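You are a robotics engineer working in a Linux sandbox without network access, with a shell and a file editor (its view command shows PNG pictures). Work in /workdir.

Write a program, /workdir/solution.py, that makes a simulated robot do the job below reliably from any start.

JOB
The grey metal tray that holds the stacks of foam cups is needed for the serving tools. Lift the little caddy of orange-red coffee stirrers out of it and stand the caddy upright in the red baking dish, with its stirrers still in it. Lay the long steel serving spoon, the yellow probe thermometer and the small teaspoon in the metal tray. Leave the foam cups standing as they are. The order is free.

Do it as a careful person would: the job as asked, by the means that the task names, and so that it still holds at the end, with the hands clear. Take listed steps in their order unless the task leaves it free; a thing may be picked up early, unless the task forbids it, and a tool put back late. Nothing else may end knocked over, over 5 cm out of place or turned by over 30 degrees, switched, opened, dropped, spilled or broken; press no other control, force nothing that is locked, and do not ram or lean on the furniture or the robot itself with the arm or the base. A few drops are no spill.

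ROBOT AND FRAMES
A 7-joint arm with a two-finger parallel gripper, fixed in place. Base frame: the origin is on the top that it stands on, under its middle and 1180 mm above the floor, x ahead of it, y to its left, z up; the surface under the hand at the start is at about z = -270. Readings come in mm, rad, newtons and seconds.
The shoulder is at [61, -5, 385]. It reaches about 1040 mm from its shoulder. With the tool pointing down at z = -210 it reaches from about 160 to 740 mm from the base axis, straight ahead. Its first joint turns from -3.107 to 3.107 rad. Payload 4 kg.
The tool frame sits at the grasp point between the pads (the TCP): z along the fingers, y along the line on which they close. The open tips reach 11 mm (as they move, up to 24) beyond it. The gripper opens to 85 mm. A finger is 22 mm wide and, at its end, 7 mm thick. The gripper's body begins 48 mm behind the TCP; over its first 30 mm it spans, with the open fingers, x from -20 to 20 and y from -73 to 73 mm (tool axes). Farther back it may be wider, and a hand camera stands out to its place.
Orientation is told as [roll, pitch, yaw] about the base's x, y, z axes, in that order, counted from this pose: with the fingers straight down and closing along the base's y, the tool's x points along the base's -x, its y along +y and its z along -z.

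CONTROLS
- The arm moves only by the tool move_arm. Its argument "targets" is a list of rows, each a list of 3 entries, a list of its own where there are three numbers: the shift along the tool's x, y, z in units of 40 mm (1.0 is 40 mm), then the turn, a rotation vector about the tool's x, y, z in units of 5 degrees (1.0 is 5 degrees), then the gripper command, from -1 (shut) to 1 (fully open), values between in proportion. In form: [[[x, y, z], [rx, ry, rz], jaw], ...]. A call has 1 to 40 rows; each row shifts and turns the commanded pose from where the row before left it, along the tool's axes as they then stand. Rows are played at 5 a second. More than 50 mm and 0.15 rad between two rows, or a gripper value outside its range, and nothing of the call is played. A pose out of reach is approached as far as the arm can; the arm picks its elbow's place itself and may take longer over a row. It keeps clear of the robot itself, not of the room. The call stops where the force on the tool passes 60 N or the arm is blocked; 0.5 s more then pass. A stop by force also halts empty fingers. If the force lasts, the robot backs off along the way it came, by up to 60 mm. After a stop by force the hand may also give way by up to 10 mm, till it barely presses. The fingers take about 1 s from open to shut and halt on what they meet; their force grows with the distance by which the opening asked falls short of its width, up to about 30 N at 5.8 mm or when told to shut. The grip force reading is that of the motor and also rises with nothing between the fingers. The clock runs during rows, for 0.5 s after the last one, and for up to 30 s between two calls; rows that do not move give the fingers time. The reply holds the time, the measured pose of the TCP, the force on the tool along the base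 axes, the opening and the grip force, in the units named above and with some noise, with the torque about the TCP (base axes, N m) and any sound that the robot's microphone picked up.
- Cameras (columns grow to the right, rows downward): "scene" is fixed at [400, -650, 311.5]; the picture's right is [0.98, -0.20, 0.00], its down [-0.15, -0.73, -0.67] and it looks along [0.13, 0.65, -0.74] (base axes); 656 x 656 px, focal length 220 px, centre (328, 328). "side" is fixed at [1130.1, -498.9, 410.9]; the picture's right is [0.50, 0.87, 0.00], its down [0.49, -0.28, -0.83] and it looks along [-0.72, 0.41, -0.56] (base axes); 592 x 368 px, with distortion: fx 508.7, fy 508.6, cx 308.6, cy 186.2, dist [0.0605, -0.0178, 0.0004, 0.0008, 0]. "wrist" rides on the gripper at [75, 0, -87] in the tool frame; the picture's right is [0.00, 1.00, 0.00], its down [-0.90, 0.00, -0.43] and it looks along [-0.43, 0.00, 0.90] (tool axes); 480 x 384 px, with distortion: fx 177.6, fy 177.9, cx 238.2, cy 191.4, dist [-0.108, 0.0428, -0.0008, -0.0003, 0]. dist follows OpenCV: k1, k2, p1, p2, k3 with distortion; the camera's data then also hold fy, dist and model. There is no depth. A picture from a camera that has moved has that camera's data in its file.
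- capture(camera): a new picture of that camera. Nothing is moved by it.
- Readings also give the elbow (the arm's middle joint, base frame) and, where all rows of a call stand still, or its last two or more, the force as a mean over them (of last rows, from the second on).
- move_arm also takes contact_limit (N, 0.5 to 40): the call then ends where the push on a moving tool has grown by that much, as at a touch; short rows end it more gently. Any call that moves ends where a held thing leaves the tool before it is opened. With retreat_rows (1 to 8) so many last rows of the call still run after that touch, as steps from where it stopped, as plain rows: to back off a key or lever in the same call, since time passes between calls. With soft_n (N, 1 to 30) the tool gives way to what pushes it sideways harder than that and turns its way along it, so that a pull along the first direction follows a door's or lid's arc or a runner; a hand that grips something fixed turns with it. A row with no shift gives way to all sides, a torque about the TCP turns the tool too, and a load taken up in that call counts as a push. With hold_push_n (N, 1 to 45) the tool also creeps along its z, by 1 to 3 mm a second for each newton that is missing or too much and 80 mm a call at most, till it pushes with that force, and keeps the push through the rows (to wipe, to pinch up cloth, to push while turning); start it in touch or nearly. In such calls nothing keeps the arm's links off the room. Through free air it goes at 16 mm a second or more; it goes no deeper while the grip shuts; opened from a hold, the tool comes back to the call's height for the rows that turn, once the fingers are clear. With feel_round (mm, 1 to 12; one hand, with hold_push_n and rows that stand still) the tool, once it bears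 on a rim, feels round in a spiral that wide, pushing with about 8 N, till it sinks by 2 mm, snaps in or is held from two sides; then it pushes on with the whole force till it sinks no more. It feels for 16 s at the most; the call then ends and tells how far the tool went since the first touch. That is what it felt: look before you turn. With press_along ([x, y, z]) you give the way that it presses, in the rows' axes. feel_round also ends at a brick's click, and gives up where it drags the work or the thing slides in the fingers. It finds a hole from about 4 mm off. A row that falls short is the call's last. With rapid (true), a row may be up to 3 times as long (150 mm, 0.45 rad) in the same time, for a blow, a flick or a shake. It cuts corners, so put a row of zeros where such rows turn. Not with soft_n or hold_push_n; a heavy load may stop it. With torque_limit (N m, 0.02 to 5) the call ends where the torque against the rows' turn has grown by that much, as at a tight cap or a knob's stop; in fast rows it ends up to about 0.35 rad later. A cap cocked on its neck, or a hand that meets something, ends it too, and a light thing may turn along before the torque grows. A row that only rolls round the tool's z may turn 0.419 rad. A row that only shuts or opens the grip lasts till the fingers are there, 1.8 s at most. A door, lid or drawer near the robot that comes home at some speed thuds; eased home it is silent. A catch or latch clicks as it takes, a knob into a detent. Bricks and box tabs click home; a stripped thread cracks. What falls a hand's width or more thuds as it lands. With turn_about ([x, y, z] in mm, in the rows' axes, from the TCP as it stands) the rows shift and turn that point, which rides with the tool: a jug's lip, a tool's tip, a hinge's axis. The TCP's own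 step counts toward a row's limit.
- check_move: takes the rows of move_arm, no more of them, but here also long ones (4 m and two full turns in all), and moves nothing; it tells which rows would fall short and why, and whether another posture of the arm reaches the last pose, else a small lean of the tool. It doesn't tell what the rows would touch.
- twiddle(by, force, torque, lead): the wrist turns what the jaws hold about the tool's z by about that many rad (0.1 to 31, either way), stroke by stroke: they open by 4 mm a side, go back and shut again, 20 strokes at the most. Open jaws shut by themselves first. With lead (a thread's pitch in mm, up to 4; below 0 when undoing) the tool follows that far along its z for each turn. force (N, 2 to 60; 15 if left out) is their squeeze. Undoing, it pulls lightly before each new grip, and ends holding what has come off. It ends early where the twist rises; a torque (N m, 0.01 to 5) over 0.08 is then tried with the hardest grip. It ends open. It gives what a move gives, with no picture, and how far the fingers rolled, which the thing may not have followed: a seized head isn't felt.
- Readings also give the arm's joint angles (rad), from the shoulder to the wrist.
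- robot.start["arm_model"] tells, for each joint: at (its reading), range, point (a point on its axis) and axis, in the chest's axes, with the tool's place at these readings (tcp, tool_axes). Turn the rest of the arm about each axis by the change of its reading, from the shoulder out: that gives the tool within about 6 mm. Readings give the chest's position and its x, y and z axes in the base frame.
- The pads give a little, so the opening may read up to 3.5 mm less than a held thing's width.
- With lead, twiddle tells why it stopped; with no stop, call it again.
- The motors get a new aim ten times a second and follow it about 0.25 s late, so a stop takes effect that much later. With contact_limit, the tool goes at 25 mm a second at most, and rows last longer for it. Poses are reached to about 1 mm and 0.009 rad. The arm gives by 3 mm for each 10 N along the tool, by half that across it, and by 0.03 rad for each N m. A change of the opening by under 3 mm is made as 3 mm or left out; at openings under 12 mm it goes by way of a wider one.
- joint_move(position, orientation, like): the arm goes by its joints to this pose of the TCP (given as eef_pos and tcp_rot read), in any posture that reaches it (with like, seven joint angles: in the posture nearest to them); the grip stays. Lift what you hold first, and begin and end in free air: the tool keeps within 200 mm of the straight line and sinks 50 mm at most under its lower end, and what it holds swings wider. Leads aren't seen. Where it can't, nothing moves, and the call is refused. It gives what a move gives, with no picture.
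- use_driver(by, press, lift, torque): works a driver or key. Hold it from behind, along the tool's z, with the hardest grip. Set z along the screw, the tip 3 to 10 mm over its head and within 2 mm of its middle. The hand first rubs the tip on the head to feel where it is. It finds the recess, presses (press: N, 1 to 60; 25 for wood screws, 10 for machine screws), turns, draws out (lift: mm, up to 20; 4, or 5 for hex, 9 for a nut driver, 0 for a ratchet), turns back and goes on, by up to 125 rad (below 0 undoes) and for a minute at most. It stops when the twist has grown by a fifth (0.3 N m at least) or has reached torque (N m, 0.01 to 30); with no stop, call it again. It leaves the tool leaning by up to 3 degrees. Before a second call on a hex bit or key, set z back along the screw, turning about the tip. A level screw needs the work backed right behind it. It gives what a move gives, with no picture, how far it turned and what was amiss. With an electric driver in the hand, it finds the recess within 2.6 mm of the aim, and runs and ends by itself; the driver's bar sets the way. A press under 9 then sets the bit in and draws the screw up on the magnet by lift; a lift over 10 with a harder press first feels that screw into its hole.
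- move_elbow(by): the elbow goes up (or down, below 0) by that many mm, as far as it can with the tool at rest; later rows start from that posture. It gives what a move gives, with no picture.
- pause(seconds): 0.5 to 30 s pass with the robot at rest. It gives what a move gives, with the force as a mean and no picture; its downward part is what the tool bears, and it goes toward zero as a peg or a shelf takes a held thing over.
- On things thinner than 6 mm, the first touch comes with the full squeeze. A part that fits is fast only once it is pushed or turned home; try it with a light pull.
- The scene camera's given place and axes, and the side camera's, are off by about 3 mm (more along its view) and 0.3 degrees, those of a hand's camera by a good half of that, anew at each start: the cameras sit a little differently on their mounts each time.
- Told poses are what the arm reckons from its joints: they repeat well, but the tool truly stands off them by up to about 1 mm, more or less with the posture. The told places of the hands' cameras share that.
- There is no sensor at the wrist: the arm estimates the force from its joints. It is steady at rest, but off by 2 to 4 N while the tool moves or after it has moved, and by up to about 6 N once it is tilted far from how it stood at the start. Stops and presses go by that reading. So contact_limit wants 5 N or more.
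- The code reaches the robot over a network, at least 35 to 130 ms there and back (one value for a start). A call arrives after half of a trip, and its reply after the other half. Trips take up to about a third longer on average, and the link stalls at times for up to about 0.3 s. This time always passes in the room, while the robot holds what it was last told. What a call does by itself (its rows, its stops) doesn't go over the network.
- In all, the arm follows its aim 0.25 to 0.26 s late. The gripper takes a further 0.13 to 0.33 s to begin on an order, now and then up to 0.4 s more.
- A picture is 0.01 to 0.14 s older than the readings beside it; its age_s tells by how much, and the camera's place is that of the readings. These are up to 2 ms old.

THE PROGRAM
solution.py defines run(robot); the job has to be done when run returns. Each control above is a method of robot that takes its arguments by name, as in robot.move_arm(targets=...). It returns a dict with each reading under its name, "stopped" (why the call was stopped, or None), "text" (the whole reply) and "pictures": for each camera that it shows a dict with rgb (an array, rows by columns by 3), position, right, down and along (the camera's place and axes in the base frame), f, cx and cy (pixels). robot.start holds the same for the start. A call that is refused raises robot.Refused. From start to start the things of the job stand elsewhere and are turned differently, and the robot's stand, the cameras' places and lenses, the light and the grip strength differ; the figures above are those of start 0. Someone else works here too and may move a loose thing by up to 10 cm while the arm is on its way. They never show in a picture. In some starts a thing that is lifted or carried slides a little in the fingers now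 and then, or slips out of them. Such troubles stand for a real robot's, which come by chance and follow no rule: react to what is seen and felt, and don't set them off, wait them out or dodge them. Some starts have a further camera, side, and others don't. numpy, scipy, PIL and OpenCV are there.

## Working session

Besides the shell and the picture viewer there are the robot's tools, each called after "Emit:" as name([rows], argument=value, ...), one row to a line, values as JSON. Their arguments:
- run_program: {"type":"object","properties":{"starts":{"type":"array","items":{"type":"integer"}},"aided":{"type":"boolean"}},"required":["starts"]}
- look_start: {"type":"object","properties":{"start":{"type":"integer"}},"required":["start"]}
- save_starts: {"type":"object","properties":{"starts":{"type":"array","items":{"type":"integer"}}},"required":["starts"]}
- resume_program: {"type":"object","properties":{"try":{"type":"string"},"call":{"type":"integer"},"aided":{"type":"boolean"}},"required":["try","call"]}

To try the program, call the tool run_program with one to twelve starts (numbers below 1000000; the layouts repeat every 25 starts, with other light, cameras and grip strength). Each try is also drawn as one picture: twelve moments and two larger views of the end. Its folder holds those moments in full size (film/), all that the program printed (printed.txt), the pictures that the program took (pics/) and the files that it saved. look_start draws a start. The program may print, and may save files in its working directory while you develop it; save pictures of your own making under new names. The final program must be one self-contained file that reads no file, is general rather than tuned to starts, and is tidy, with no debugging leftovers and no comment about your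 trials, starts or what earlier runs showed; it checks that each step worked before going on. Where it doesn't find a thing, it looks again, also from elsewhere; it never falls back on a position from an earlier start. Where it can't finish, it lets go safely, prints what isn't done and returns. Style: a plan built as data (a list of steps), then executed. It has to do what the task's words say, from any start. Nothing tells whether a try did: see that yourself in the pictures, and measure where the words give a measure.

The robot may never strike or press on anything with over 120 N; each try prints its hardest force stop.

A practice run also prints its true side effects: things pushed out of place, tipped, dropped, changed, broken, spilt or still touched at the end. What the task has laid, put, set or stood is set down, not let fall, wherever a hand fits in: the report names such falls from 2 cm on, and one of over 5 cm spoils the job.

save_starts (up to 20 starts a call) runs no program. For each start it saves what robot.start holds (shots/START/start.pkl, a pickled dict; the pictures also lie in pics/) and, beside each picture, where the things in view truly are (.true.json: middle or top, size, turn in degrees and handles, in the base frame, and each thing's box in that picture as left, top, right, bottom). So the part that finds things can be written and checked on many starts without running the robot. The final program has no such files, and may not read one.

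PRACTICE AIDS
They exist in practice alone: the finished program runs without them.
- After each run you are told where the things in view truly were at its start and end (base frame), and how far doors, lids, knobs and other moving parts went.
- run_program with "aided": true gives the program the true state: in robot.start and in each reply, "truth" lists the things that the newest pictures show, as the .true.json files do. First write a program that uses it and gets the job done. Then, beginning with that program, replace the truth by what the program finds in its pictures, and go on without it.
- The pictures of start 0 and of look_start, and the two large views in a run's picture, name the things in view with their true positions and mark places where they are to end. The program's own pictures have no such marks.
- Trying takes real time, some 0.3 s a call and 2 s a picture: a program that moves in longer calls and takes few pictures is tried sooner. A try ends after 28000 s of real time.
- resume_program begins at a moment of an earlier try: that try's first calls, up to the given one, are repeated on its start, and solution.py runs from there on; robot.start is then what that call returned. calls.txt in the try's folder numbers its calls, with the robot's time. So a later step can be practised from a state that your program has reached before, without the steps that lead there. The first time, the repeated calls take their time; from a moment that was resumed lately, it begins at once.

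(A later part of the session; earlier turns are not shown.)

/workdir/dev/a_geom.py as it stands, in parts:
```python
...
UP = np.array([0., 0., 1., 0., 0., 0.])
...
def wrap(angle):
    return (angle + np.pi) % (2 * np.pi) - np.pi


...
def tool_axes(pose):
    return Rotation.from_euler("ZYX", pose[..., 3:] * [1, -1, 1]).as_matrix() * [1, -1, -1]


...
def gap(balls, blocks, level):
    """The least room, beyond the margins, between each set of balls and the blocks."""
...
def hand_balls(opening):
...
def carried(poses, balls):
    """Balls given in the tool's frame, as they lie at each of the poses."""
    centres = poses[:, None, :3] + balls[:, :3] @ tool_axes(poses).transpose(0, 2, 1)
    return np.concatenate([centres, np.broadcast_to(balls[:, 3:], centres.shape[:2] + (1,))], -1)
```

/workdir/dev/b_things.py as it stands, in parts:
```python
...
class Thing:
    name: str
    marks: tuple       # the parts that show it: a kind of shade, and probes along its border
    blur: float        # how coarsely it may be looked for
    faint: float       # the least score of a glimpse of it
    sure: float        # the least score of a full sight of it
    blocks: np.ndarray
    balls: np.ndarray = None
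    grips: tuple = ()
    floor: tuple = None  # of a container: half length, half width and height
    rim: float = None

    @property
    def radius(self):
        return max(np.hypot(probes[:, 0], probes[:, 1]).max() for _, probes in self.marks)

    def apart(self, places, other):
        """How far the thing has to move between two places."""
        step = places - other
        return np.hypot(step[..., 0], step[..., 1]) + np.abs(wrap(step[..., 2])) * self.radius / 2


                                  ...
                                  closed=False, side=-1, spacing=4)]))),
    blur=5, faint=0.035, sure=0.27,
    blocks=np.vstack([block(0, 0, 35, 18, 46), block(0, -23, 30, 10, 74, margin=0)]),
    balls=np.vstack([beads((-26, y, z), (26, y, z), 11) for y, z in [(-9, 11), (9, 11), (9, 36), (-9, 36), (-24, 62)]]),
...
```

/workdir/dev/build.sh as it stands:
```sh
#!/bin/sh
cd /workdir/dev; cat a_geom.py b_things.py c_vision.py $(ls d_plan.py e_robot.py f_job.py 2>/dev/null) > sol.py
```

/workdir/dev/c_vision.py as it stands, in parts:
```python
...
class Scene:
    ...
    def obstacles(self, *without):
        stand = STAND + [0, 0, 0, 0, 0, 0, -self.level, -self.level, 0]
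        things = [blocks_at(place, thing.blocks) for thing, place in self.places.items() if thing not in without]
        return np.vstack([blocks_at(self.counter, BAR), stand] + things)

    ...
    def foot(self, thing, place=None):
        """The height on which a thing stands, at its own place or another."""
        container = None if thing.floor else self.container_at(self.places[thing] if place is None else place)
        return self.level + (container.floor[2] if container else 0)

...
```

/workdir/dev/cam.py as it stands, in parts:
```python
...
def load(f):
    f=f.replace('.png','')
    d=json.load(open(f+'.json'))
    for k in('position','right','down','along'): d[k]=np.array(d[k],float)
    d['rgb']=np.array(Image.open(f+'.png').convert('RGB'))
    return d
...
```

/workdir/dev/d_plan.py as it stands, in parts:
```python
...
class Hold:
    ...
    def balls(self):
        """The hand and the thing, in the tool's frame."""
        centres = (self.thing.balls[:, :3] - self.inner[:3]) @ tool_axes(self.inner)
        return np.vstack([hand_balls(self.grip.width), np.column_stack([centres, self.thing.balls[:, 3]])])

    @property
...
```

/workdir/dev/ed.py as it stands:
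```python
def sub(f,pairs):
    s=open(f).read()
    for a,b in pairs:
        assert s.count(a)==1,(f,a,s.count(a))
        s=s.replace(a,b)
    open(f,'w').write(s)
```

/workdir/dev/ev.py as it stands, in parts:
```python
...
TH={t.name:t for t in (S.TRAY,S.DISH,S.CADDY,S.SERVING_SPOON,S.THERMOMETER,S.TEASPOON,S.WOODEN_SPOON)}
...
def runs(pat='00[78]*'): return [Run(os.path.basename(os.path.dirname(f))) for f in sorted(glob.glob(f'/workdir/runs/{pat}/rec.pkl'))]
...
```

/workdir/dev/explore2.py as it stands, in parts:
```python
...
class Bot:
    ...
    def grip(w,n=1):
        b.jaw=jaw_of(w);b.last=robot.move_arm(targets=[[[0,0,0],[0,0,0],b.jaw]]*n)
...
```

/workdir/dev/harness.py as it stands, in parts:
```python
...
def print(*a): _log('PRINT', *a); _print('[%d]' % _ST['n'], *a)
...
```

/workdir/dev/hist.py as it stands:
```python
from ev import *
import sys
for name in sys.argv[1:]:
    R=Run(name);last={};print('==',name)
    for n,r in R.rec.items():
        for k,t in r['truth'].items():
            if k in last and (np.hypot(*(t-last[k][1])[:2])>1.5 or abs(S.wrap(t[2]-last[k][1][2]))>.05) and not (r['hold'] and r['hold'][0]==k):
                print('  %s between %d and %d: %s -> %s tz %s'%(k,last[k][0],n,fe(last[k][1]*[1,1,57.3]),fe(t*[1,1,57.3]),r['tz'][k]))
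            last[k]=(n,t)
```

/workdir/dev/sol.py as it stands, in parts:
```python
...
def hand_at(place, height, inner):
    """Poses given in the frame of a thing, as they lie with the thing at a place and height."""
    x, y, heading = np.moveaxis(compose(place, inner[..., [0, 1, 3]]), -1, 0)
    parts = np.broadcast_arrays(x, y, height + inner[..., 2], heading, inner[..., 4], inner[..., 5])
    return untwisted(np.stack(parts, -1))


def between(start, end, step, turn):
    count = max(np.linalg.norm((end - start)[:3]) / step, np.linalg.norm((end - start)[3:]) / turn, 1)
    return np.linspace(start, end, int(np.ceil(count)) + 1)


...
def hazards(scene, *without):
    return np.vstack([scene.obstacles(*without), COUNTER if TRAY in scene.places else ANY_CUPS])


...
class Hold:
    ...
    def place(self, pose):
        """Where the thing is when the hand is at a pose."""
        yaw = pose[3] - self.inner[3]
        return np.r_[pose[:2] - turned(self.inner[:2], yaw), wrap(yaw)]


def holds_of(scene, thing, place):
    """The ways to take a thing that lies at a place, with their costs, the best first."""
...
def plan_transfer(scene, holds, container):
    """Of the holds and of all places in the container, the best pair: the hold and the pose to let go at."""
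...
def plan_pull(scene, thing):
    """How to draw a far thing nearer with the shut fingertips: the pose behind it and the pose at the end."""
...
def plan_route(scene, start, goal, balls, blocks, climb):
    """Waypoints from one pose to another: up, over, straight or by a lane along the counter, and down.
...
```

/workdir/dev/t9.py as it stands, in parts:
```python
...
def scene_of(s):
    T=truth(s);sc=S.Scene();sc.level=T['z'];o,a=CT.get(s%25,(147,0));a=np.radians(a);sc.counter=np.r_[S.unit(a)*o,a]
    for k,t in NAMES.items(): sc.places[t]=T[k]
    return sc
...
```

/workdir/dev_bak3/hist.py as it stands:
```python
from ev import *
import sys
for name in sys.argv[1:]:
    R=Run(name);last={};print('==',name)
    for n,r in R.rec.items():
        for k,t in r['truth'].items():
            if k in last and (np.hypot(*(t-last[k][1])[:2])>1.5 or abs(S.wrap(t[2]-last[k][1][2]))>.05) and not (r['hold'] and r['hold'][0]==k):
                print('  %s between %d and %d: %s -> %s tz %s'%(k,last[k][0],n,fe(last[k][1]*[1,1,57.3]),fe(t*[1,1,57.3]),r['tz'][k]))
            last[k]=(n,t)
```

Emit:
resume_program(try="016_start257", call=62)

```text
start 257: the program ran to its end; ended at 120 s after 0 calls; force stops 0; side effects: stirrer cup is still touched; picture: runs/019_start257/film.png
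truly, at the start (base frame, mm): stirrer caddy middle [390.0, -281.0, -243.0], turned 0.0 degrees; dish top [437.0, 46.0, -265.0], turned 179.0 degrees; serving spoon middle [474.0, 230.0, -259.0], turned -158.0 degrees; galvanised cup tray top [322.0, -320.0, -267.0], turned 0.0 degrees; probe thermometer middle [619.0, -355.0, -260.0], turned 30.0 degrees; teaspoon middle [674.0, -190.0, -263.0], turned 174.0 degrees; baking dish middle [437.0, 46.0, -241.0], turned 179.0 degrees
truly, at the end (base frame, mm): stirrer caddy middle [422.0, -62.0, -178.0], turned 20.0 degrees; dish top [437.0, 46.0, -265.0], turned 179.0 degrees; serving spoon middle [474.0, 230.0, -259.0], turned -158.0 degrees; galvanised cup tray top [322.0, -320.0, -267.0], turned 0.0 degrees; probe thermometer middle [619.0, -355.0, -260.0], turned 30.0 degrees; teaspoon middle [674.0, -190.0, -263.0], turned 174.0 degrees; coffee stirrer middle [425.0, -70.0, -163.0], turned 20.0 degrees; coffee stirrer middle [414.0, -74.0, -163.0], turned 20.0 degrees; coffee stirrer middle [436.0, -66.0, -163.0], turned 20.0 degrees; coffee stirrer middle [402.0, -78.0, -163.0], turned 20.0 degrees; coffee stirrer middle [448.0, -62.0, -163.0], turned 20.0 degrees; baking dish middle [437.0, 46.0, -241.0], turned 179.0 degrees; galvanised cup tray middle [322.0, -320.0, -245.0], turned 0.0 degrees; probe thermometer on button middle [697.0, -310.0, -242.0], slid to -0.0 (shut 0.0, open 4.0); foam cup middle [408.0, -455.0, -106.0], turned 0.0 degrees; foam cup middle [323.0, -455.0, -172.0], turned 0.0 degrees
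truly, parts that move: probe thermometer on button slides from 0 (shut) to 4 (open) mm: -0 at the start, -0 to -0 on the way, -0 at the end
119.7 [423.8, -65.8, -162.7] [-0.002, -0.103, 1.911] [-0.325, 1.401, -0.089, 1.833, -0.11, -0.033, -0.815] [-0.7, -0.2, -2.5] 69.9
```

Emit:
resume_program(try="016_start257", call=63)

```text
start 257: the program ran to its end; ended at 121 s after 0 calls; force stops 0; side effects: stirrer cup is still touched; picture: runs/020_start257/film.png
truly, at the start (base frame, mm): stirrer caddy middle [390.0, -281.0, -243.0], turned 0.0 degrees; dish top [437.0, 46.0, -265.0], turned 179.0 degrees; serving spoon middle [474.0, 230.0, -259.0], turned -158.0 degrees; galvanised cup tray top [322.0, -320.0, -267.0], turned 0.0 degrees; probe thermometer middle [619.0, -355.0, -260.0], turned 30.0 degrees; teaspoon middle [674.0, -190.0, -263.0], turned 174.0 degrees; baking dish middle [437.0, 46.0, -241.0], turned 179.0 degrees
truly, at the end (base frame, mm): stirrer caddy middle [437.0, 47.0, -166.0], turned 29.0 degrees; dish top [437.0, 46.0, -265.0], turned 179.0 degrees; serving spoon middle [474.0, 230.0, -259.0], turned -158.0 degrees; galvanised cup tray top [322.0, -320.0, -267.0], turned 0.0 degrees; probe thermometer middle [619.0, -355.0, -260.0], turned 30.0 degrees; teaspoon middle [674.0, -190.0, -263.0], turned 174.0 degrees; coffee stirrer middle [442.0, 40.0, -151.0], turned 29.0 degrees; coffee stirrer middle [431.0, 34.0, -151.0], turned 29.0 degrees; coffee stirrer middle [452.0, 46.0, -151.0], turned 29.0 degrees; coffee stirrer middle [421.0, 28.0, -151.0], turned 29.0 degrees; coffee stirrer middle [463.0, 51.0, -151.0], turned 29.0 degrees; baking dish middle [437.0, 46.0, -241.0], turned 179.0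 degrees; galvanised cup tray middle [322.0, -320.0, -245.0], turned 0.0 degrees; probe thermometer on button middle [697.0, -310.0, -242.0], slid to -0.0 (shut 0.0, open 4.0)
truly, parts that move: probe thermometer on button slides from 0 (shut) to 4 (open) mm: -0 at the start, -0 to -0 on the way, -0 at the end
121.2 [439.6, 43.8, -150.3] [0.002, -0.099, 2.077] [-0.028, 1.37, -0.089, 1.827, -0.19, -0.005, -0.867] [-0.4, -0.6, -2.2] 69.9
```

```bash
cd /workdir; cp final_v1.py solution.py; cmp solution.py runs/016_start257/solution.py && echo restored
```

```text
restored
```

```bash
cd /workdir; cat > solution.py <<'E'
def run(robot):
    s = robot.start
    print(s["t"], s["eef_pos"], s["contact_force"], s["opening"])
E
cd dev; python3 hist.py $(cd ../runs; ls -d 01[0-4]_*) 2>&1 | grep -B1 -i "dish\|tray" | grep -v '^--' | grep -i "==\|dish\|tray" | head -60
```

```text
  metal tray between 121 and 134: ( 635  595  135) -> ( 550  619  138) tz (25.0, 0)
  metal tray between 134 and 146: ( 550  619  138) -> ( 596  575  144) tz (25.0, 0)
  metal tray between 146 and 157: ( 596  575  144) -> ( 631  560  142) tz (25.0, 0)
  metal tray between 160 and 171: ( 631  560  142) -> ( 557  582  144) tz (25.0, 0)
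  metal tray between 171 and 184: ( 557  582  144) -> ( 614  555  145) tz (25.0, 0)
  metal tray between 184 and 195: ( 614  555  145) -> ( 632  552  140) tz (25.0, 0)
  metal tray between 212 and 224: ( 633  552  140) -> ( 562  570  137) tz (25.0, 0)
  metal tray between 224 and 237: ( 562  570  137) -> ( 599  540  145) tz (25.0, 0)
== 010_start39
  baking dish between 123 and 136: ( 399   18    9) -> ( 435  195   -8) tz (-265.0, 0)
  metal tray between 123 and 136: ( 384 -460 -178) -> ( 402 -116  172) tz (-267.0, 0)
  baking dish between 161 and 175: ( 435  196   -8) -> ( 439  195   -8) tz (-265.0, 0)
  metal tray between 161 and 175: ( 402 -115  171) -> ( 435 -387  179) tz (-245.0, 0)
  metal tray between 201 and 210: ( 435 -387  179) -> ( 430 -404  177) tz (-245.0, 0)
  baking dish between 129 and 139: ( 123  451   22) -> ( 121  449   22) tz (5.0, 0)
  metal tray between 211 and 218: ( 635  595  135) -> ( 672  568  135) tz (25.0, 0)
```

Emit:
resume_program(try="016_start257", call=65)

```text
start 257: the program ran to its end; ended at 121 s after 0 calls; force stops 0; side effects: stirrer cup is still touched; picture: runs/021_start257/film.png
truly, at the start (base frame, mm): stirrer caddy middle [390.0, -281.0, -243.0], turned 0.0 degrees; dish top [437.0, 46.0, -265.0], turned 179.0 degrees; serving spoon middle [474.0, 230.0, -259.0], turned -158.0 degrees; galvanised cup tray top [322.0, -320.0, -267.0], turned 0.0 degrees; probe thermometer middle [619.0, -355.0, -260.0], turned 30.0 degrees; teaspoon middle [674.0, -190.0, -263.0], turned 174.0 degrees; baking dish middle [437.0, 46.0, -241.0], turned 179.0 degrees
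truly, at the end (base frame, mm): stirrer caddy middle [437.0, 47.0, -166.0], turned 29.0 degrees; dish top [437.0, 46.0, -265.0], turned 179.0 degrees; serving spoon middle [474.0, 230.0, -259.0], turned -158.0 degrees; galvanised cup tray top [322.0, -320.0, -267.0], turned 0.0 degrees; probe thermometer middle [619.0, -355.0, -260.0], turned 30.0 degrees; teaspoon middle [674.0, -190.0, -263.0], turned 174.0 degrees; coffee stirrer middle [442.0, 40.0, -151.0], turned 29.0 degrees; coffee stirrer middle [431.0, 34.0, -151.0], turned 29.0 degrees; coffee stirrer middle [452.0, 46.0, -151.0], turned 29.0 degrees; coffee stirrer middle [421.0, 28.0, -151.0], turned 29.0 degrees; coffee stirrer middle [463.0, 52.0, -151.0], turned 29.0 degrees; baking dish middle [437.0, 46.0, -241.0], turned 179.0 degrees; galvanised cup tray middle [322.0, -320.0, -245.0], turned 0.0 degrees; probe thermometer on button middle [697.0, -310.0, -242.0], slid to -0.0 (shut 0.0, open 4.0)
truly, parts that move: probe thermometer on button slides from 0 (shut) to 4 (open) mm: -0 at the start, -0 to -0 on the way, -0 at the end
121.3 [439.5, 43.9, -150.4] [-0.2, -0.9, -2.2] 69.9
```

```bash
cd /workdir; cp final_v1.py solution.py; cmp solution.py runs/016_start257/solution.py && echo restored
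```

```text
restored
```

```bash
cd /workdir/runs; ls 021_start257/pics 020_start257/pics 021_start257/film; python3 - <<'E'
import json
for f in ['016_start257/pics/078_wrist.json','016_start257/pics/068_wrist.json']:
    print(json.load(open(f)))
E
sed -n 55,66p 016_start257/calls.txt
```

```text
021_start257/film:
00_114s.png
01_114s.png
02_121s.png
03_121s.png
04_121s.png
05_121s.png
06_121s.png
07_121s.png
08_121s.png
09_121s.png
10_121s.png
11_121s.png

021_start257/pics:
082_scene.json
082_scene.png
{'position': [480.7, -28.5, -70.4], 'right': [-0.8761, -0.4821, 0.0022], 'down': [-0.4118, 0.7509, 0.5164], 'along': [-0.2507, 0.4515, -0.8563], 'f': 177.6, 'cx': 238.2, 'cy': 191.4, 'fy': 177.9, 'dist': [-0.108, 0.0428, -0.0008, -0.0003, 0], 'model': 'radial', 'age_s': 0.049}
{'position': [390.3, -369.4, -77.7], 'right': [-1.0, 0.008, 0.0016], 'down': [0.0077, 0.8555, 0.5177], 'along': [0.0028, 0.5177, -0.8555], 'f': 177.6, 'cx': 238.2, 'cy': 191.4, 'fy': 177.9, 'dist': [-0.108, 0.0428, -0.0008, -0.0003, 0], 'model': 'radial', 'age_s': 0.028}
55 106.5 s joint_move
56 106.6 s capture
57 107.8 s move_arm
58 112.2 s move_arm
59 114.0 s move_arm
60 116.0 s move_arm
61 118.3 s joint_move
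62 119.8 s joint_move
63 121.3 s joint_move
64 121.4 s capture
65 121.5 s capture
66 123.7 s joint_movels: cannot access '020_start257/pics': No such file or directory
```

View /workdir/runs/020_start257/film.png

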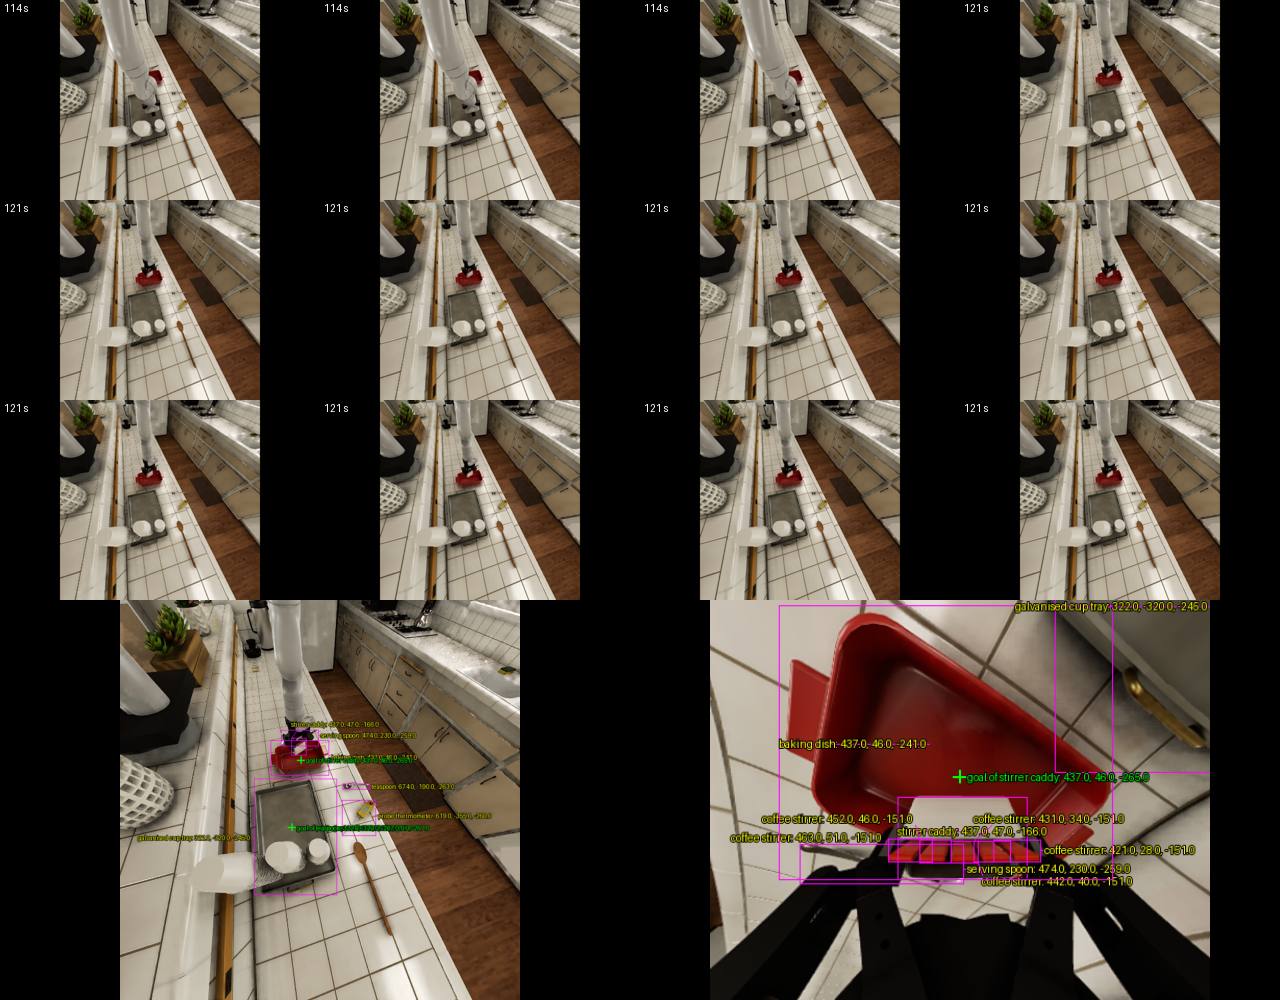

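```bash
cd /workdir/dev; cat harness.py | head -70; cat slips.py; cat ev.py | head -40
```

```text
# ======================= DEV HARNESS =======================
import pickle, time, traceback
CRUTCH = __CRUTCH__
_N = {'stirrer caddy': CADDY, 'galvanised cup tray': TRAY, 'dish': DISH, 'serving spoon': SERVING_SPOON,
      'probe thermometer': THERMOMETER, 'teaspoon': TEASPOON}
_T, _TZ, _REC, _EV, _ST = {}, {}, [], [], {'n': 0, 't': 0}
def _truth(r):
    t = r.get('truth')
    if isinstance(t, dict): t = t.get('things', [])
    for x in t or []:
        if x['name'] in _N:
            c = x.get('centre', x.get('top'))
            _T[_N[x['name']]] = np.array([c[0], c[1], np.radians(x['yaw'])]); _TZ[_N[x['name']]] = (c[2], x.get('tilt', 0))
def _err(th, p):
    if th not in _T: return None
    t = _T[th]; m = np.pi if th is DISH else 2 * np.pi
    return np.r_[relative(t, p[:2]), np.degrees((p[2] - t[2] + m / 2) % m - m / 2)]
def _f(v, n=0): return 'None' if v is None else '(' + ' '.join('%.*f' % (n, x) for x in v) + ')'
def _p(p): return _f(p[:3]) + _f(p[3:], 2)
def _log(*a): _LOG.append('[%d %.0fs] ' % (_ST['n'], _ST['t']) + ' '.join(map(str, a)))
_LOG = []
_print = print
def print(*a): _log('PRINT', *a); _print('[%d]' % _ST['n'], *a)
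class _R:
    def __init__(s, r): s.r = r; s.start = r.start; s.Refused = r.Refused; _truth(r.start)
    def _do(s, tag, o):
        _ST['n'] += 1; _ST['t'] = o['t']; _truth(o)
        a = _J[0].arm; old = a.reading; a.reading = o
        _log(tag, _p(a.pose), 'w', o['opening'], 'F', _f(o['contact_force']), 'q', _f(o['joint angles'], 1), o['stopped'] or '', '|' + o['text'][o['text'].find('sound'):][:80] if 'sound' in o['text'] else '')
        a.reading = old
        return o
    def move_arm(s, **k): return s._do('move %d %s' % (len(k['targets']), k.get('contact_limit', '')), s.r.move_arm(**k))
    def joint_move(s, **k):
        q = np.array(_J[0].arm.reading['joint angles'])
        try: o = s.r.joint_move(**k)
        except s.Refused as e: _log('REFUSED', _f(k['position']), _f(k['like'], 1), str(e)[:150]); raise
        d = np.abs(np.array(o['joint angles']) - q).max(); off = np.abs(np.array(o['joint angles']) - k['like']).max()
        return s._do('hop %.2f%s%s' % (d, ' BIG' if d > 1 else '', ' OFF' if off > .3 else ''), o)
    def capture(s, **k):
        o = s.r.capture(**k); _ST['n'] += 1; _truth(o); return o
_J = []
_look = Arm.look
def look(self, camera, balls):
    v = _look(self, camera, balls); v.n = _ST['n']; h = _J[0].hold
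    _REC.append(dict(n=v.n, cam=camera, pose=self.pose, opening=self.opening, truth={t.name: p for t, p in _T.items()}, tz={t.name: p for t, p in _TZ.items()},
                     balls=balls, hold=h and (h.thing.name, h.inner)))
    return v
Arm.look = look
def _snap(sc): return dict(level=sc.level, counter=sc.counter, places={t.name: p for t, p in sc.places.items()})
_find, _fit = Scene.find, Scene.fit
def _wrap(name):
    f = getattr(Scene, name)
    def g(self, thing, views, *more):
        _EV.append(dict(op='confirm' if name == 'still_there' else name, thing=thing.name, views=[v.n for v in views], **_snap(self)))
        before = self.places.get(thing); t0 = time.process_time(); _ST['best'] = None
        r = f(self, thing, views, *more)
        best = _ST['best'] if name == 'still_there' or thing not in self.places else (self.places[thing], r); e = None if best is None else _err(thing, best[0])
        bad = ''
        if thing in _T:
            if name == 'still_there':
                d = _err(thing, before); really = np.hypot(*d[:2]) + abs(np.radians(d[2])) * thing.radius / 2
                if (not r and really < 8) or (r and really > 20): bad = 'BAD'
                if really > 20: bad += ' MOVED'
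            elif e is None or r < (2 * thing.faint if name == 'search' else thing.sure) or np.hypot(*e[:2]) > (25 if name == 'search' else 8) or abs(e[2]) > 10: bad = 'BAD'
        _log(name, thing.name, len(views), 'r %.2f' % r, 'score %.2f' % (best[1] if best else -1), 'err', _f(e, 1), 'tz', _TZ.get(thing), '%.1fs' % (time.process_time() - t0), bad)
        if 'BAD' in bad: _ST['bad'] = _ST.get('bad', 0) + 1
        return r
    setattr(Scene, name, g)
from ev import *
import re,sys
for f in sorted(glob.glob('../runs/01[1-9]*/log.txt')+glob.glob('../runs/02*/log.txt')):
    L=open(f).read().split('\n');R=None;src=None
    for i,l in enumerate(L):
        m=re.match(r'\[(\d+) (\d+)s\] (hop|move) [^(]*\(([^)]*)\)\(([^)]*)\) w ([\d.]+)',l)
        if m:
            n,t,pose,w=int(m[1]),int(m[2]),np.array(m[4].split(),float),float(m[6])
            if ' move 3 ' in l: src=(t,pose)
        if 'PRINT' in l and ('left the tool' in l or 'do not hold' in l) and 'STAGED' not in l:
            R=R or Run(f.split('/')[2]);th=l.split('PRINT ')[1].split(':')[0];rec=[r for k,r in R.rec.items() if k>n][0];T=rec['truth']
            if th not in T: continue
            rel=S.relative(T['metal tray'],T[th][:2])
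            print(R.name,n,th,'dt',t-src[0],'dist %.0f dz %.0f'%(np.hypot(*(pose-src[1])[:2]),pose[2]-src[1][2]),'w',w,'outside by %.0f'%(np.abs(rel)-(135,210)).max(),rec['tz'][th])
# offline access to recorded runs
import sol as S,pickle,glob,numpy as np,cam,os
TH={t.name:t for t in (S.TRAY,S.DISH,S.CADDY,S.SERVING_SPOON,S.THERMOMETER,S.TEASPOON,S.WOODEN_SPOON)}
class Run:
    def __init__(s,name):
        s.name=name;s.dir='/workdir/runs/'+name
        rec,s.ev=pickle.load(open(s.dir+'/rec.pkl','rb'));s.rec={r['n']:r for r in rec};s.cache={}
        fs=[f for f in sorted(glob.glob(s.dir+'/pics/*.png'),key=lambda f:int(os.path.basename(f).split('_')[0])) if '/000_' not in f];assert len(fs)==len(rec),(name,len(fs),len(rec))
        for r,f in zip(rec,fs): r['file']=f;assert r['cam'] in f
    def pic(s,n):
        r=s.rec[n];return cam.load(r['file'])
    def view(s,n):
        if n not in s.cache:
            r=s.rec[n];s.cache[n]=S.View(s.pic(n),S.carried(r['pose'][None],r['balls'] if 'balls' in r else S.hand_balls(round(min(r['opening'],85))))[0])
        return s.cache[n]
    def scene(s,e):
        sc=S.Scene();sc.level=e['level'];sc.counter=np.load(s.dir+'/counter.npy') if os.path.exists(s.dir+'/counter.npy') else e['counter'];sc.places={TH[k]:v for k,v in e['places'].items()};return sc
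    def truth(s,e): return s.rec[max(e['views'])]['truth'] if e['views'] else {}
def runs(pat='00[78]*'): return [Run(os.path.basename(os.path.dirname(f))) for f in sorted(glob.glob(f'/workdir/runs/{pat}/rec.pkl'))]
def err(th,p,t):
    m=np.pi if th is S.DISH else 2*np.pi
    return np.r_[S.relative(t,p[:2]),np.degrees((p[2]-t[2]+m/2)%m-m/2)]
def fe(e): return '(%4.0f %4.0f %4.0f)'%tuple(e)
```

```bash
cd /workdir/dev; cat > slide.py <<'E'
from ev import *
import sys,collections
out=collections.defaultdict(list)
for R in runs(sys.argv[1] if len(sys.argv)>1 else '01[0-5]*'):
    for n,r in R.rec.items():
        if r['hold'] and r['cam']=='wrist':
            k,inner=r['hold']
            if k not in r['truth']: continue
            z,tilt=r['tz'][k]
            mid={'stirrer caddy':23,'serving spoon':11,'probe thermometer':10,'teaspoon':7}[k]
            sag=(r['pose'][2]-inner[2]+mid)-z
            h=S.Hold(TH[k],None,inner); p=h.place(r['pose'])
            out[k].append((sag,tilt,np.hypot(*(p-r['truth'][k])[:2]),np.degrees(S.wrap(p[2]-r['truth'][k][2])),R.name,n))
for k,v in out.items():
    a=np.array([x[:4] for x in v]); print(k,len(v),'sag pct',np.percentile(a[:,0],[0,50,90,100]).round(0),'tilt',np.percentile(a[:,1],[50,90,100]))
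    for x in v:
        if abs(x[0])>4 or x[1]>6 or x[2]>8: print('    sag %.0f tilt %.0f xy %.0f yaw %.0f'%x[:4],x[4:])
E
python3 slide.py
cd ../runs; rm -f /tmp/m.png; python3 - <<'E'
import cv2,numpy as np,glob
# width of the row of stirrers in the first picture with the caddy in the hand
for d in sorted(glob.glob('016_*')):
    res=[]
    for f in sorted(glob.glob(d+'/pics/*wrist.png'))[:30]:
        im=cv2.imread(f).astype(float); b,g,r=im[...,0],im[...,1],im[...,2]
        m=((r>2.2*g)&(r>130)&(g>1.15*b))[215:262,150:340]
        cols=np.flatnonzero(m.sum(0)>2)
        if len(cols)>80: res.append((f[-13:-10],cols.max()-cols.min(),round(215+np.argwhere(m)[:,0].mean())))
    print(d,res[:3])
E
```

```text
stirrer caddy 57 sag pct [-9.  2.  8. 14.] tilt [0. 4. 7.]
    sag 11 tilt 3 xy 1 yaw -0 ('010_start35', 37)
    sag 0 tilt 7 xy 7 yaw -1 ('010_start39', 140)
    sag 1 tilt 7 xy 7 yaw -1 ('010_start39', 143)
    sag 6 tilt 0 xy 0 yaw 0 ('011_start35', 39)
    sag 14 tilt 3 xy 1 yaw -0 ('011_start77', 63)
    sag 4 tilt 0 xy 2 yaw -0 ('011_start81', 59)
    sag 6 tilt 0 xy 2 yaw -0 ('011_start84', 62)
    sag 8 tilt 0 xy 2 yaw -0 ('011_start86', 66)
    sag 7 tilt 1 xy 1 yaw 0 ('011_start87', 62)
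    sag 6 tilt 0 xy 3 yaw 0 ('011_start88', 67)
    sag 6 tilt 0 xy 1 yaw 0 ('012_start104', 35)
    sag 10 tilt 4 xy 1 yaw -0 ('012_start120', 55)
    sag -6 tilt 0 xy 0 yaw -1 ('012_start121', 40)
    sag 6 tilt 0 xy 2 yaw -0 ('012_start86', 66)
    sag 8 tilt 1 xy 0 yaw 0 ('013_start104', 37)
    sag -5 tilt 0 xy 1 yaw 0 ('013_start121', 35)
    sag 9 tilt 4 xy 0 yaw -0 ('013_start139', 63)
    sag -5 tilt 1 xy 2 yaw -0 ('014_start121', 35)
    sag -5 tilt 0 xy 1 yaw -0 ('014_start155', 62)
    sag 5 tilt 0 xy 1 yaw -0 ('014_start162', 59)
    sag 5 tilt 1 xy 0 yaw -0 ('014_start164', 63)
    sag 6 tilt 0 xy 3 yaw 0 ('015_start175', 63)
    sag -9 tilt 0 xy 3 yaw 1 ('015_start176', 37)
    sag 7 tilt 1 xy 3 yaw -0 ('015_start182', 63)
    sag 11 tilt 4 xy 1 yaw 0 ('015_start187', 62)
    sag -4 tilt 0 xy 2 yaw -1 ('015_start196', 38)
serving spoon 57 sag pct [-39.  -1.   1.  34.] tilt [ 8.  17.8 55. ]
    sag 14 tilt 19 xy 5 yaw 1 ('010_start39', 175)
    sag 29 tilt 42 xy 12 yaw -0 ('010_start39', 180)
    sag 34 tilt 55 xy 21 yaw -0 ('010_start39', 182)
    sag -1 tilt 7 xy 3 yaw -1 ('011_start35', 75)
    sag -1 tilt 8 xy 2 yaw -1 ('011_start39', 113)
    sag -1 tilt 11 xy 3 yaw -0 ('011_start77', 104)
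    sag 5 tilt 16 xy 2 yaw -0 ('011_start83', 91)
    sag -0 tilt 8 xy 2 yaw -1 ('011_start87', 95)
    sag -1 tilt 17 xy 2 yaw 2 ('011_start90', 102)
    sag -2 tilt 11 xy 2 yaw -1 ('012_start104', 67)
    sag -1 tilt 13 xy 5 yaw 2 ('012_start117', 85)
    sag -2 tilt 13 xy 2 yaw 2 ('012_start118', 103)
    sag -1 tilt 13 xy 1 yaw 2 ('012_start120', 178)
    sag -1 tilt 9 xy 4 yaw -1 ('012_start122', 99)
    sag -1 tilt 8 xy 3 yaw 1 ('012_start123', 95)
    sag -1 tilt 26 xy 6 yaw 2 ('012_start86', 113)
    sag -2 tilt 11 xy 1 yaw -1 ('013_start104', 69)
    sag -0 tilt 9 xy 7 yaw -1 ('013_start121', 121)
    sag -1 tilt 9 xy 4 yaw -1 ('013_start135', 72)
    sag -1 tilt 10 xy 5 yaw -1 ('013_start138', 93)
    sag -0 tilt 8 xy 5 yaw -0 ('014_start121', 116)
    sag -0 tilt 0 xy 8 yaw -0 ('014_start146', 97)
    sag -0 tilt 8 xy 3 yaw -1 ('014_start150', 94)
    sag 5 tilt 10 xy 3 yaw -0 ('014_start159', 89)
    sag -2 tilt 27 xy 8 yaw -2 ('014_start164', 102)
    sag -2 tilt 12 xy 5 yaw -1 ('014_start171', 115)
    sag -39 tilt 23 xy 4 yaw -0 ('015_start175', 126)
    sag 1 tilt 8 xy 4 yaw -1 ('015_start176', 82)
    sag 1 tilt 9 xy 5 yaw -0 ('015_start176', 90)
    sag -0 tilt 8 xy 2 yaw -1 ('015_start182', 103)
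    sag -20 tilt 12 xy 0 yaw -0 ('015_start187', 456)
    sag -20 tilt 12 xy 0 yaw -0 ('015_start187', 458)
probe thermometer 64 sag pct [-23.  -0.   1.   5.] tilt [ 1.   7.7 12. ]
    sag 0 tilt 8 xy 5 yaw 2 ('010_start53', 118)
    sag -1 tilt 7 xy 2 yaw 2 ('011_start88', 143)
    sag -1 tilt 8 xy 3 yaw 0 ('012_start116', 116)
    sag -1 tilt 7 xy 4 yaw -1 ('012_start123', 124)
    sag -6 tilt 9 xy 2 yaw -1 ('012_start123', 130)
    sag -1 tilt 7 xy 3 yaw 2 ('013_start135', 110)
    sag 5 tilt 8 xy 5 yaw 1 ('014_start146', 139)
    sag 5 tilt 8 xy 6 yaw 1 ('014_start146', 141)
    sag -23 tilt 12 xy 3 yaw 1 ('015_start182', 153)
    sag -23 tilt 12 xy 3 yaw 1 ('015_start182', 155)
teaspoon 81 sag pct [-29.  -1.   1. 296.] tilt [  9. 175. 176.]
    sag -2 tilt 96 xy 3 yaw -10 ('010_start39', 278)
    sag -2 tilt 95 xy 4 yaw -9 ('010_start39', 283)
    sag -1 tilt 8 xy 3 yaw 2 ('010_start53', 146)
    sag -1 tilt 16 xy 3 yaw -1 ('010_start55', 149)
    sag -5 tilt 90 xy 6 yaw -9 ('011_start39', 191)
    sag -0 tilt 18 xy 1 yaw -2 ('011_start76', 128)
    sag -2 tilt 176 xy 2 yaw -0 ('011_start81', 189)
    sag 1 tilt 9 xy 3 yaw -0 ('011_start83', 141)
    sag -1 tilt 22 xy 1 yaw -3 ('011_start87', 165)
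    sag -1 tilt 7 xy 0 yaw 2 ('012_start117', 137)
    sag -1 tilt 17 xy 2 yaw -3 ('012_start119', 166)
    sag -1 tilt 9 xy 6 yaw -0 ('012_start121', 158)
    sag -0 tilt 19 xy 1 yaw -2 ('012_start122', 158)
    sag -1 tilt 11 xy 2 yaw 2 ('013_start135', 140)
    sag -0 tilt 16 xy 4 yaw -2 ('013_start139', 172)
    sag -0 tilt 12 xy 2 yaw -3 ('013_start146', 234)
    sag -0 tilt 14 xy 3 yaw -2 ('014_start121', 174)
    sag -0 tilt 14 xy 3 yaw -2 ('014_start121', 176)
    sag 5 tilt 32 xy 8 yaw 1 ('014_start146', 223)
    sag 5 tilt 32 xy 8 yaw 1 ('014_start146', 225)
    sag -2 tilt 11 xy 4 yaw -1 ('014_start150', 146)
    sag -2 tilt 11 xy 4 yaw -1 ('014_start150', 148)
    sag -1 tilt 13 xy 1 yaw 2 ('014_start159', 170)
    sag -1 tilt 13 xy 0 yaw 3 ('014_start159', 172)
    sag -1 tilt 21 xy 5 yaw -2 ('014_start164', 180)
    sag -1 tilt 21 xy 5 yaw -2 ('014_start164', 182)
    sag 51 tilt 176 xy 266 yaw 3 ('015_start175', 600)
    sag 296 tilt 176 xy 221 yaw 59 ('015_start175', 605)
    sag 52 tilt 176 xy 270 yaw -3 ('015_start175', 609)
    sag 52 tilt 176 xy 270 yaw -3 ('015_start175', 611)
    sag 52 tilt 176 xy 276 yaw -3 ('015_start175', 615)
    sag 52 tilt 176 xy 276 yaw -3 ('015_start175', 617)
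    sag -2 tilt 171 xy 2 yaw 1 ('015_start175', 645)
    sag -2 tilt 171 xy 2 yaw 1 ('015_start175', 647)
    sag -2 tilt 171 xy 1 yaw 1 ('015_start175', 649)
    sag -2 tilt 171 xy 1 yaw 1 ('015_start175', 651)
    sag -29 tilt 18 xy 4 yaw -0 ('015_start176', 276)
    sag -29 tilt 18 xy 4 yaw -0 ('015_start176', 278)
    sag -3 tilt 87 xy 4 yaw 10 ('015_start180', 211)
    sag -3 tilt 87 xy 3 yaw 10 ('015_start180', 213)
    sag -2 tilt 175 xy 1 yaw -1 ('015_start182', 201)
    sag -2 tilt 175 xy 1 yaw -1 ('015_start182', 203)
    sag -28 tilt 25 xy 2 yaw 1 ('015_start187', 402)
    sag -28 tilt 25 xy 2 yaw 1 ('015_start187', 404)
016_start200 [('078', np.int64(172), 230)]
016_start221 []
016_start226 [('048', np.int64(148), 222), ('149', np.int64(132), 237)]
016_start235 []
016_start238 []
016_start239 []
016_start244 []
016_start252 [('074', np.int64(161), 242)]
016_start257 [('078', np.int64(125), 228), ('081', np.int64(127), 226), ('083', np.int64(189), 228)]
016_start266 []
```

```bash
cd /workdir/dev; python3 slips.py 2>&1 | cut -c1-140; grep -h "stirrer caddy:" ../runs/*/printed.txt | sed 's/^\[[0-9]*\] //' | sort | uniq -c
```

```text
011_start77 154 teaspoon dt 2 dist 2 dz 40 w 0.0 outside by 114 (-263.0, 5)
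011_start81 81 serving spoon dt 5 dist 1 dz 74 w 0.0 outside by 351 (-259.0, 17)
011_start81 125 probe thermometer dt 2 dist 0 dz 40 w 3.7 outside by 120 (-260.0, 0)
011_start81 169 teaspoon dt 6 dist 187 dz 45 w 0.0 outside by 79 (-262.0, 176)
011_start87 148 teaspoon dt 1 dist 1 dz 39 w 0.0 outside by 107 (-263.0, 18)
012_start118 125 probe thermometer dt 2 dist 0 dz 33 w 0.0 outside by 183 (-260.0, 0)
012_start120 77 serving spoon dt 5 dist 1 dz 40 w 0.0 outside by 435 (-259.0, 14)
012_start120 99 serving spoon dt 18 dist 780 dz 51 w 2.3 outside by 434 (-259.0, 14)
012_start120 124 serving spoon dt 7 dist 1 dz 100 w 0.0 outside by 489 (-259.0, 14)
012_start76 131 teaspoon dt 1 dist 0 dz 36 w 0.0 outside by 204 (7.0, 5)
013_start121 81 serving spoon dt 6 dist 51 dz 41 w 0.0 outside by 356 (11.0, 0)
013_start146 111 serving spoon dt 0 dist 0 dz 0 w 2.4 outside by 356 (11.0, 0)
013_start146 217 teaspoon dt 1 dist 1 dz 41 w 0.0 outside by 75 (7.0, 0)
014_start146 160 teaspoon dt 1 dist 1 dz 39 w 0.0 outside by 63 (7.0, 13)
014_start146 175 teaspoon dt 4 dist 59 dz 43 w 0.0 outside by 27 (7.0, 18)
014_start146 190 teaspoon dt 2 dist 0 dz 33 w 0.0 outside by 25 (7.0, 0)
014_start153 84 serving spoon dt 2 dist 0 dz 40 w 0.0 outside by 504 (-259.0, 3)
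014_start153 130 probe thermometer dt 5 dist 0 dz 51 w 0.0 outside by 195 (-260.0, 0)
014_start153 174 teaspoon dt 5 dist 1 dz 54 w 0.0 outside by 123 (-263.0, 18)
014_start159 135 teaspoon dt 1 dist 2 dz 39 w 0.0 outside by 212 (-263.0, 13)
014_start159 150 teaspoon dt 6 dist 92 dz 41 w 0.0 outside by 147 (-263.0, 13)
014_start161 141 teaspoon dt 0 dist 0 dz 0 w 0.0 outside by 216 (-263.0, 5)
014_start164 125 probe thermometer dt 2 dist 1 dz 31 w 4.3 outside by 119 (-260.0, 0)
014_start171 66 serving spoon dt 2 dist 1 dz 40 w 2.4 outside by 302 (11.0, 17)
015_start180 90 serving spoon dt 6 dist 0 dz 99 w 0.0 outside by 392 (-259.0, 3)
015_start187 166 serving spoon dt 0 dist 0 dz 0 w 17.7 outside by 21 (-227.0, 20)
015_start187 232 serving spoon dt 2 dist 0 dz 40 w 0.0 outside by 16 (-225.0, 22)
015_start187 299 probe thermometer dt 2 dist 1 dz 39 w 26.8 outside by 237 (-260.0, 0)
      2 stirrer caddy: the arm fell short of a pose
      5 stirrer caddy: the fingers did not come down beside the stirrer caddy
```

```bash
cd /workdir/dev; python3 - <<'E'
from ed import sub
sub('b_things.py',[("    grips: tuple = ()\n","    grips: tuple = ()\n    sag: float = 6.    # how far it may slide down in the fingers\n"),
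 ("    blur=5, faint=0.035, sure=0.27,\n","    blur=5, faint=0.035, sure=0.27, sag=18,\n")])
sub('d_plan.py',[('''        """The hand and the thing, in the tool's frame."""
        centres = (self.thing.balls[:, :3] - self.inner[:3]) @ tool_axes(self.inner)
        return np.vstack([hand_balls(self.grip.width), np.column_stack([centres, self.thing.balls[:, 3]])])
''','''        """The hand and the thing, both as it was taken and as it hangs after a slide, in the tool's frame."""
        own = np.vstack([self.thing.balls, self.thing.balls - self.thing.sag * UP[:4]])
        centres = (own[:, :3] - self.inner[:3]) @ tool_axes(self.inner)
        return np.vstack([hand_balls(self.grip.width), np.column_stack([centres, own[:, 3]])])
''')])
E
sh build.sh; cat t9.py | head -50
```

```text
# offline planner test with true places
import sol as S;from data import *
import time,sys
NAMES={'caddy':S.CADDY,'tray':S.TRAY,'dish':S.DISH,'spoon':S.SERVING_SPOON,'thermometer':S.THERMOMETER,'teaspoon':S.TEASPOON}
CT={1:(-204,90),4:(-204,90),10:(-206,135),21:(-206,135),16:(147,45),20:(147,45)}
def scene_of(s):
    T=truth(s);sc=S.Scene();sc.level=T['z'];o,a=CT.get(s%25,(147,0));a=np.radians(a);sc.counter=np.r_[S.unit(a)*o,a]
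    for k,t in NAMES.items(): sc.places[t]=T[k]
    return sc
if __name__=='__main__':
  for s in map(int,sys.argv[1:]) if sys.argv[1:] else range(25):
    sc=scene_of(s);line=f'{s:2d}';t0=time.time()
    for th,co in ((S.CADDY,S.DISH),(S.SERVING_SPOON,S.TRAY),(S.THERMOMETER,S.TRAY),(S.TEASPOON,S.TRAY)):
      line+=' |'
      for k in range(5):
        H=S.holds_of(sc,th,sc.places[th]);P=S.plan_transfer(sc,H,co)
        if P: break
        try: h,e,m=S.plan_pull(sc,th)
        except S.Trouble: line+=' NOPULL(%d)'%len(H);break
        line+=' pull%.1f'%h[4];sc.places[th]=m
      if not P: line+=' FAIL';continue
      hold,pose=P;g=S.hand_at(sc.places[th],sc.foot(th),hold.inner)
      try: r=S.plan_route(sc,g,pose+50*S.UP,hold.balls,S.hazards(sc,th),3);rs='v%d z%.0f'%(len(r)-3,r[0][2]-sc.level)
      except S.Trouble: rs='NOROUTE'
      sc.places[th]=hold.place(pose);q=S.relative(sc.places[co],sc.places[th][:2])
      line+=' %s f%d l%.1f r%.2f>(%.0f,%.0f,%.0f) %s'%(th.grips.index(hold.grip),hold.inner[3]>2,hold.inner[4],hold.inner[5],*q,np.degrees(S.wrap(sc.places[th][2]-sc.places[co][2])),rs)
    print(line,'%.0fs'%(time.time()-t0),flush=True)
```

```bash
cd /workdir/dev; cat > t14.py <<'E'
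from t9 import *
for s in range(25):
    sc=scene_of(s);line=f'{s:2d}'
    for th,co in ((S.CADDY,S.DISH),(S.SERVING_SPOON,S.TRAY),(S.THERMOMETER,S.TRAY),(S.TEASPOON,S.TRAY)):
      line+=' |'
      for k in range(5):
        P=S.plan_transfer(sc,S.holds_of(sc,th,sc.places[th]),co)
        if P: break
        sc.places[th]=S.plan_pull(sc,th)[2]
      hold,pose=P;g=S.hand_at(sc.places[th],sc.foot(th),hold.inner)+40*S.UP;goal=pose+(co.rim+22-co.floor[2])*S.UP
      n=len(th.balls);new=hold.balls;old=new[:-n]
      for balls in (old,new):
        try:
          r=S.plan_route(sc,g,goal,balls,S.hazards(sc,th),3);pts=np.vstack([g,r]);path=np.vstack([S.between(a,b,5,.05) for a,b in zip(pts,pts[1:])])
          line+=' h%3.0f r%3.0f'%(path[:,2].max()-hold.inner[2]-sc.level,S.gap(S.carried(path,old[-n:]),sc.obstacles(th),sc.level).min())
        except S.Trouble: line+=' NOROUTE'
      sc.places[th]=hold.place(pose)
    print(line,flush=True)
E
python3 t14.py
```

```text
 0 | h 80 r 15 h 86 r 26 | h 98 r 16 h 98 r 16 | h 52 r 17 h 52 r 17 | h 53 r  7 h 73 r 22
 1 | h 80 r 15 h 85 r 25 | h 97 r-11 h 97 r-11 | h 52 r 19 h 70 r 31 | h 52 r 14 h 53 r 21
 2 | h 80 r  8 h 86 r 25 | h 99 r 17 h 99 r 17 | h 55 r 24 h 55 r 24 | h 54 r 17 h 54 r 17
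 3 | h 80 r 10 h 86 r 26 | h 74 r 16 h 99 r 16 | h 52 r 18 h 52 r 18 | h 53 r 17 h 73 r 30
 4 | h 80 r 14 h119 r 26 | h 52 r-13 h 52 r-13 | h 52 r 10 h 52 r 10 | h 53 r 14 h 73 r 27
 5 | h 80 r 10 h 86 r 26 | h 99 r 16 h 99 r 16 | h 52 r 13 h 54 r 18 | h 52 r  9 h 72 r 32
 6 | h 80 r 14 h 86 r 26 | h 74 r 16 h 74 r 16 | h 52 r 16 h 52 r 16 | h 52 r 12 h 72 r 30
 7 | h 80 r  9 h 86 r 26 | h 99 r 19 h 99 r 19 | h 52 r 13 h 52 r 13 | h 52 r 16 h 52 r 16
 8 | h 80 r 10 h 86 r 26 | h 99 r 19 h 99 r 19 | h 52 r 15 h 52 r 20 | h 52 r 12 h 53 r 21
 9 | h 80 r  9 h 86 r 26 | h 99 r 19 h 99 r 19 | h 52 r 16 h 52 r 16 | h 52 r 14 h 52 r 20
10 | h 84 r 25 h119 r 26 | h 72 r 19 h 72 r 19 | h 52 r 11 h 71 r 26 | h 52 r 17 h 53 r 21
11 | h 80 r 14 h 86 r 26 | h 98 r 16 h 98 r 16 | h 52 r 14 h 54 r 23 | h 52 r 15 h 53 r 18
12 | h 80 r  9 h 86 r 26 | h 98 r-10 h 98 r-10 | h 52 r 14 h 54 r 20 | h 52 r 14 h 54 r 22
13 | h 80 r  8 h 86 r 21 | h 99 r  8 h 99 r  8 | h 52 r 20 h 52 r 19 | h 52 r 15 h 52 r 15
14 | h261 r 25 h261 r 25 | h133 r 16 h133 r 16 | h 75 r 34 h 75 r 34 | h 52 r 19 h 52 r 19
15 | h 80 r 10 h 86 r 27 | h 99 r 19 h 99 r 19 | h 52 r 16 h 54 r 23 | h 53 r 13 h 73 r 24
16 | h 80 r  9 h 86 r 26 | h 99 r 16 h 99 r 16 | h 52 r 13 h 71 r 13 | h 53 r 11 h 53 r 11
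17 | h 80 r 14 h 86 r 26 | h 98 r 16 h 98 r 16 | h 52 r 18 h 52 r 18 | h 53 r 14 h 53 r 14
18 | h 80 r  9 h 86 r 26 | h 73 r 16 h 98 r 16 | h 52 r 17 h 52 r 17 | h 54 r 22 h 54 r 22
19 | h 80 r  8 h121 r 25 | h 99 r 19 h 99 r 19 | h 52 r 12 h 54 r 17 | h 53 r 14 h 53 r 14
20 | h 80 r 12 h 86 r 26 | h 99 r 16 h 99 r 16 | h 52 r 17 h 52 r 17 | h 54 r 17 h 54 r 17
21 | h 80 r 13 h119 r 26 | h 70 r 16 h 70 r 16 | h 54 r 23 h 54 r 23 | h 52 r 13 h 52 r 20
22 | h 87 r 26 h122 r 26 | h 74 r 19 h 99 r 19 | h133 r 11 h133 r 11 | h 52 r 18 h 52 r 18
23 | h 80 r  9 h 86 r 26 | h 99 r 16 h 99 r 16 | h 52 r 15 h 52 r 20 | h 52 r 15 h 52 r 15
24 | h 80 r 11 h 86 r 23 | h 52 r  7 h 72 r  7 | h 52 r 10 h 52 r 10 | h 54 r 22 h 54 r 22
```

```bash
cd /workdir/dev; awk 'length>120' sol.py; cp sol.py ../solution.py; cp sol.py ../final_v2.py
```

```text
(no output)
```

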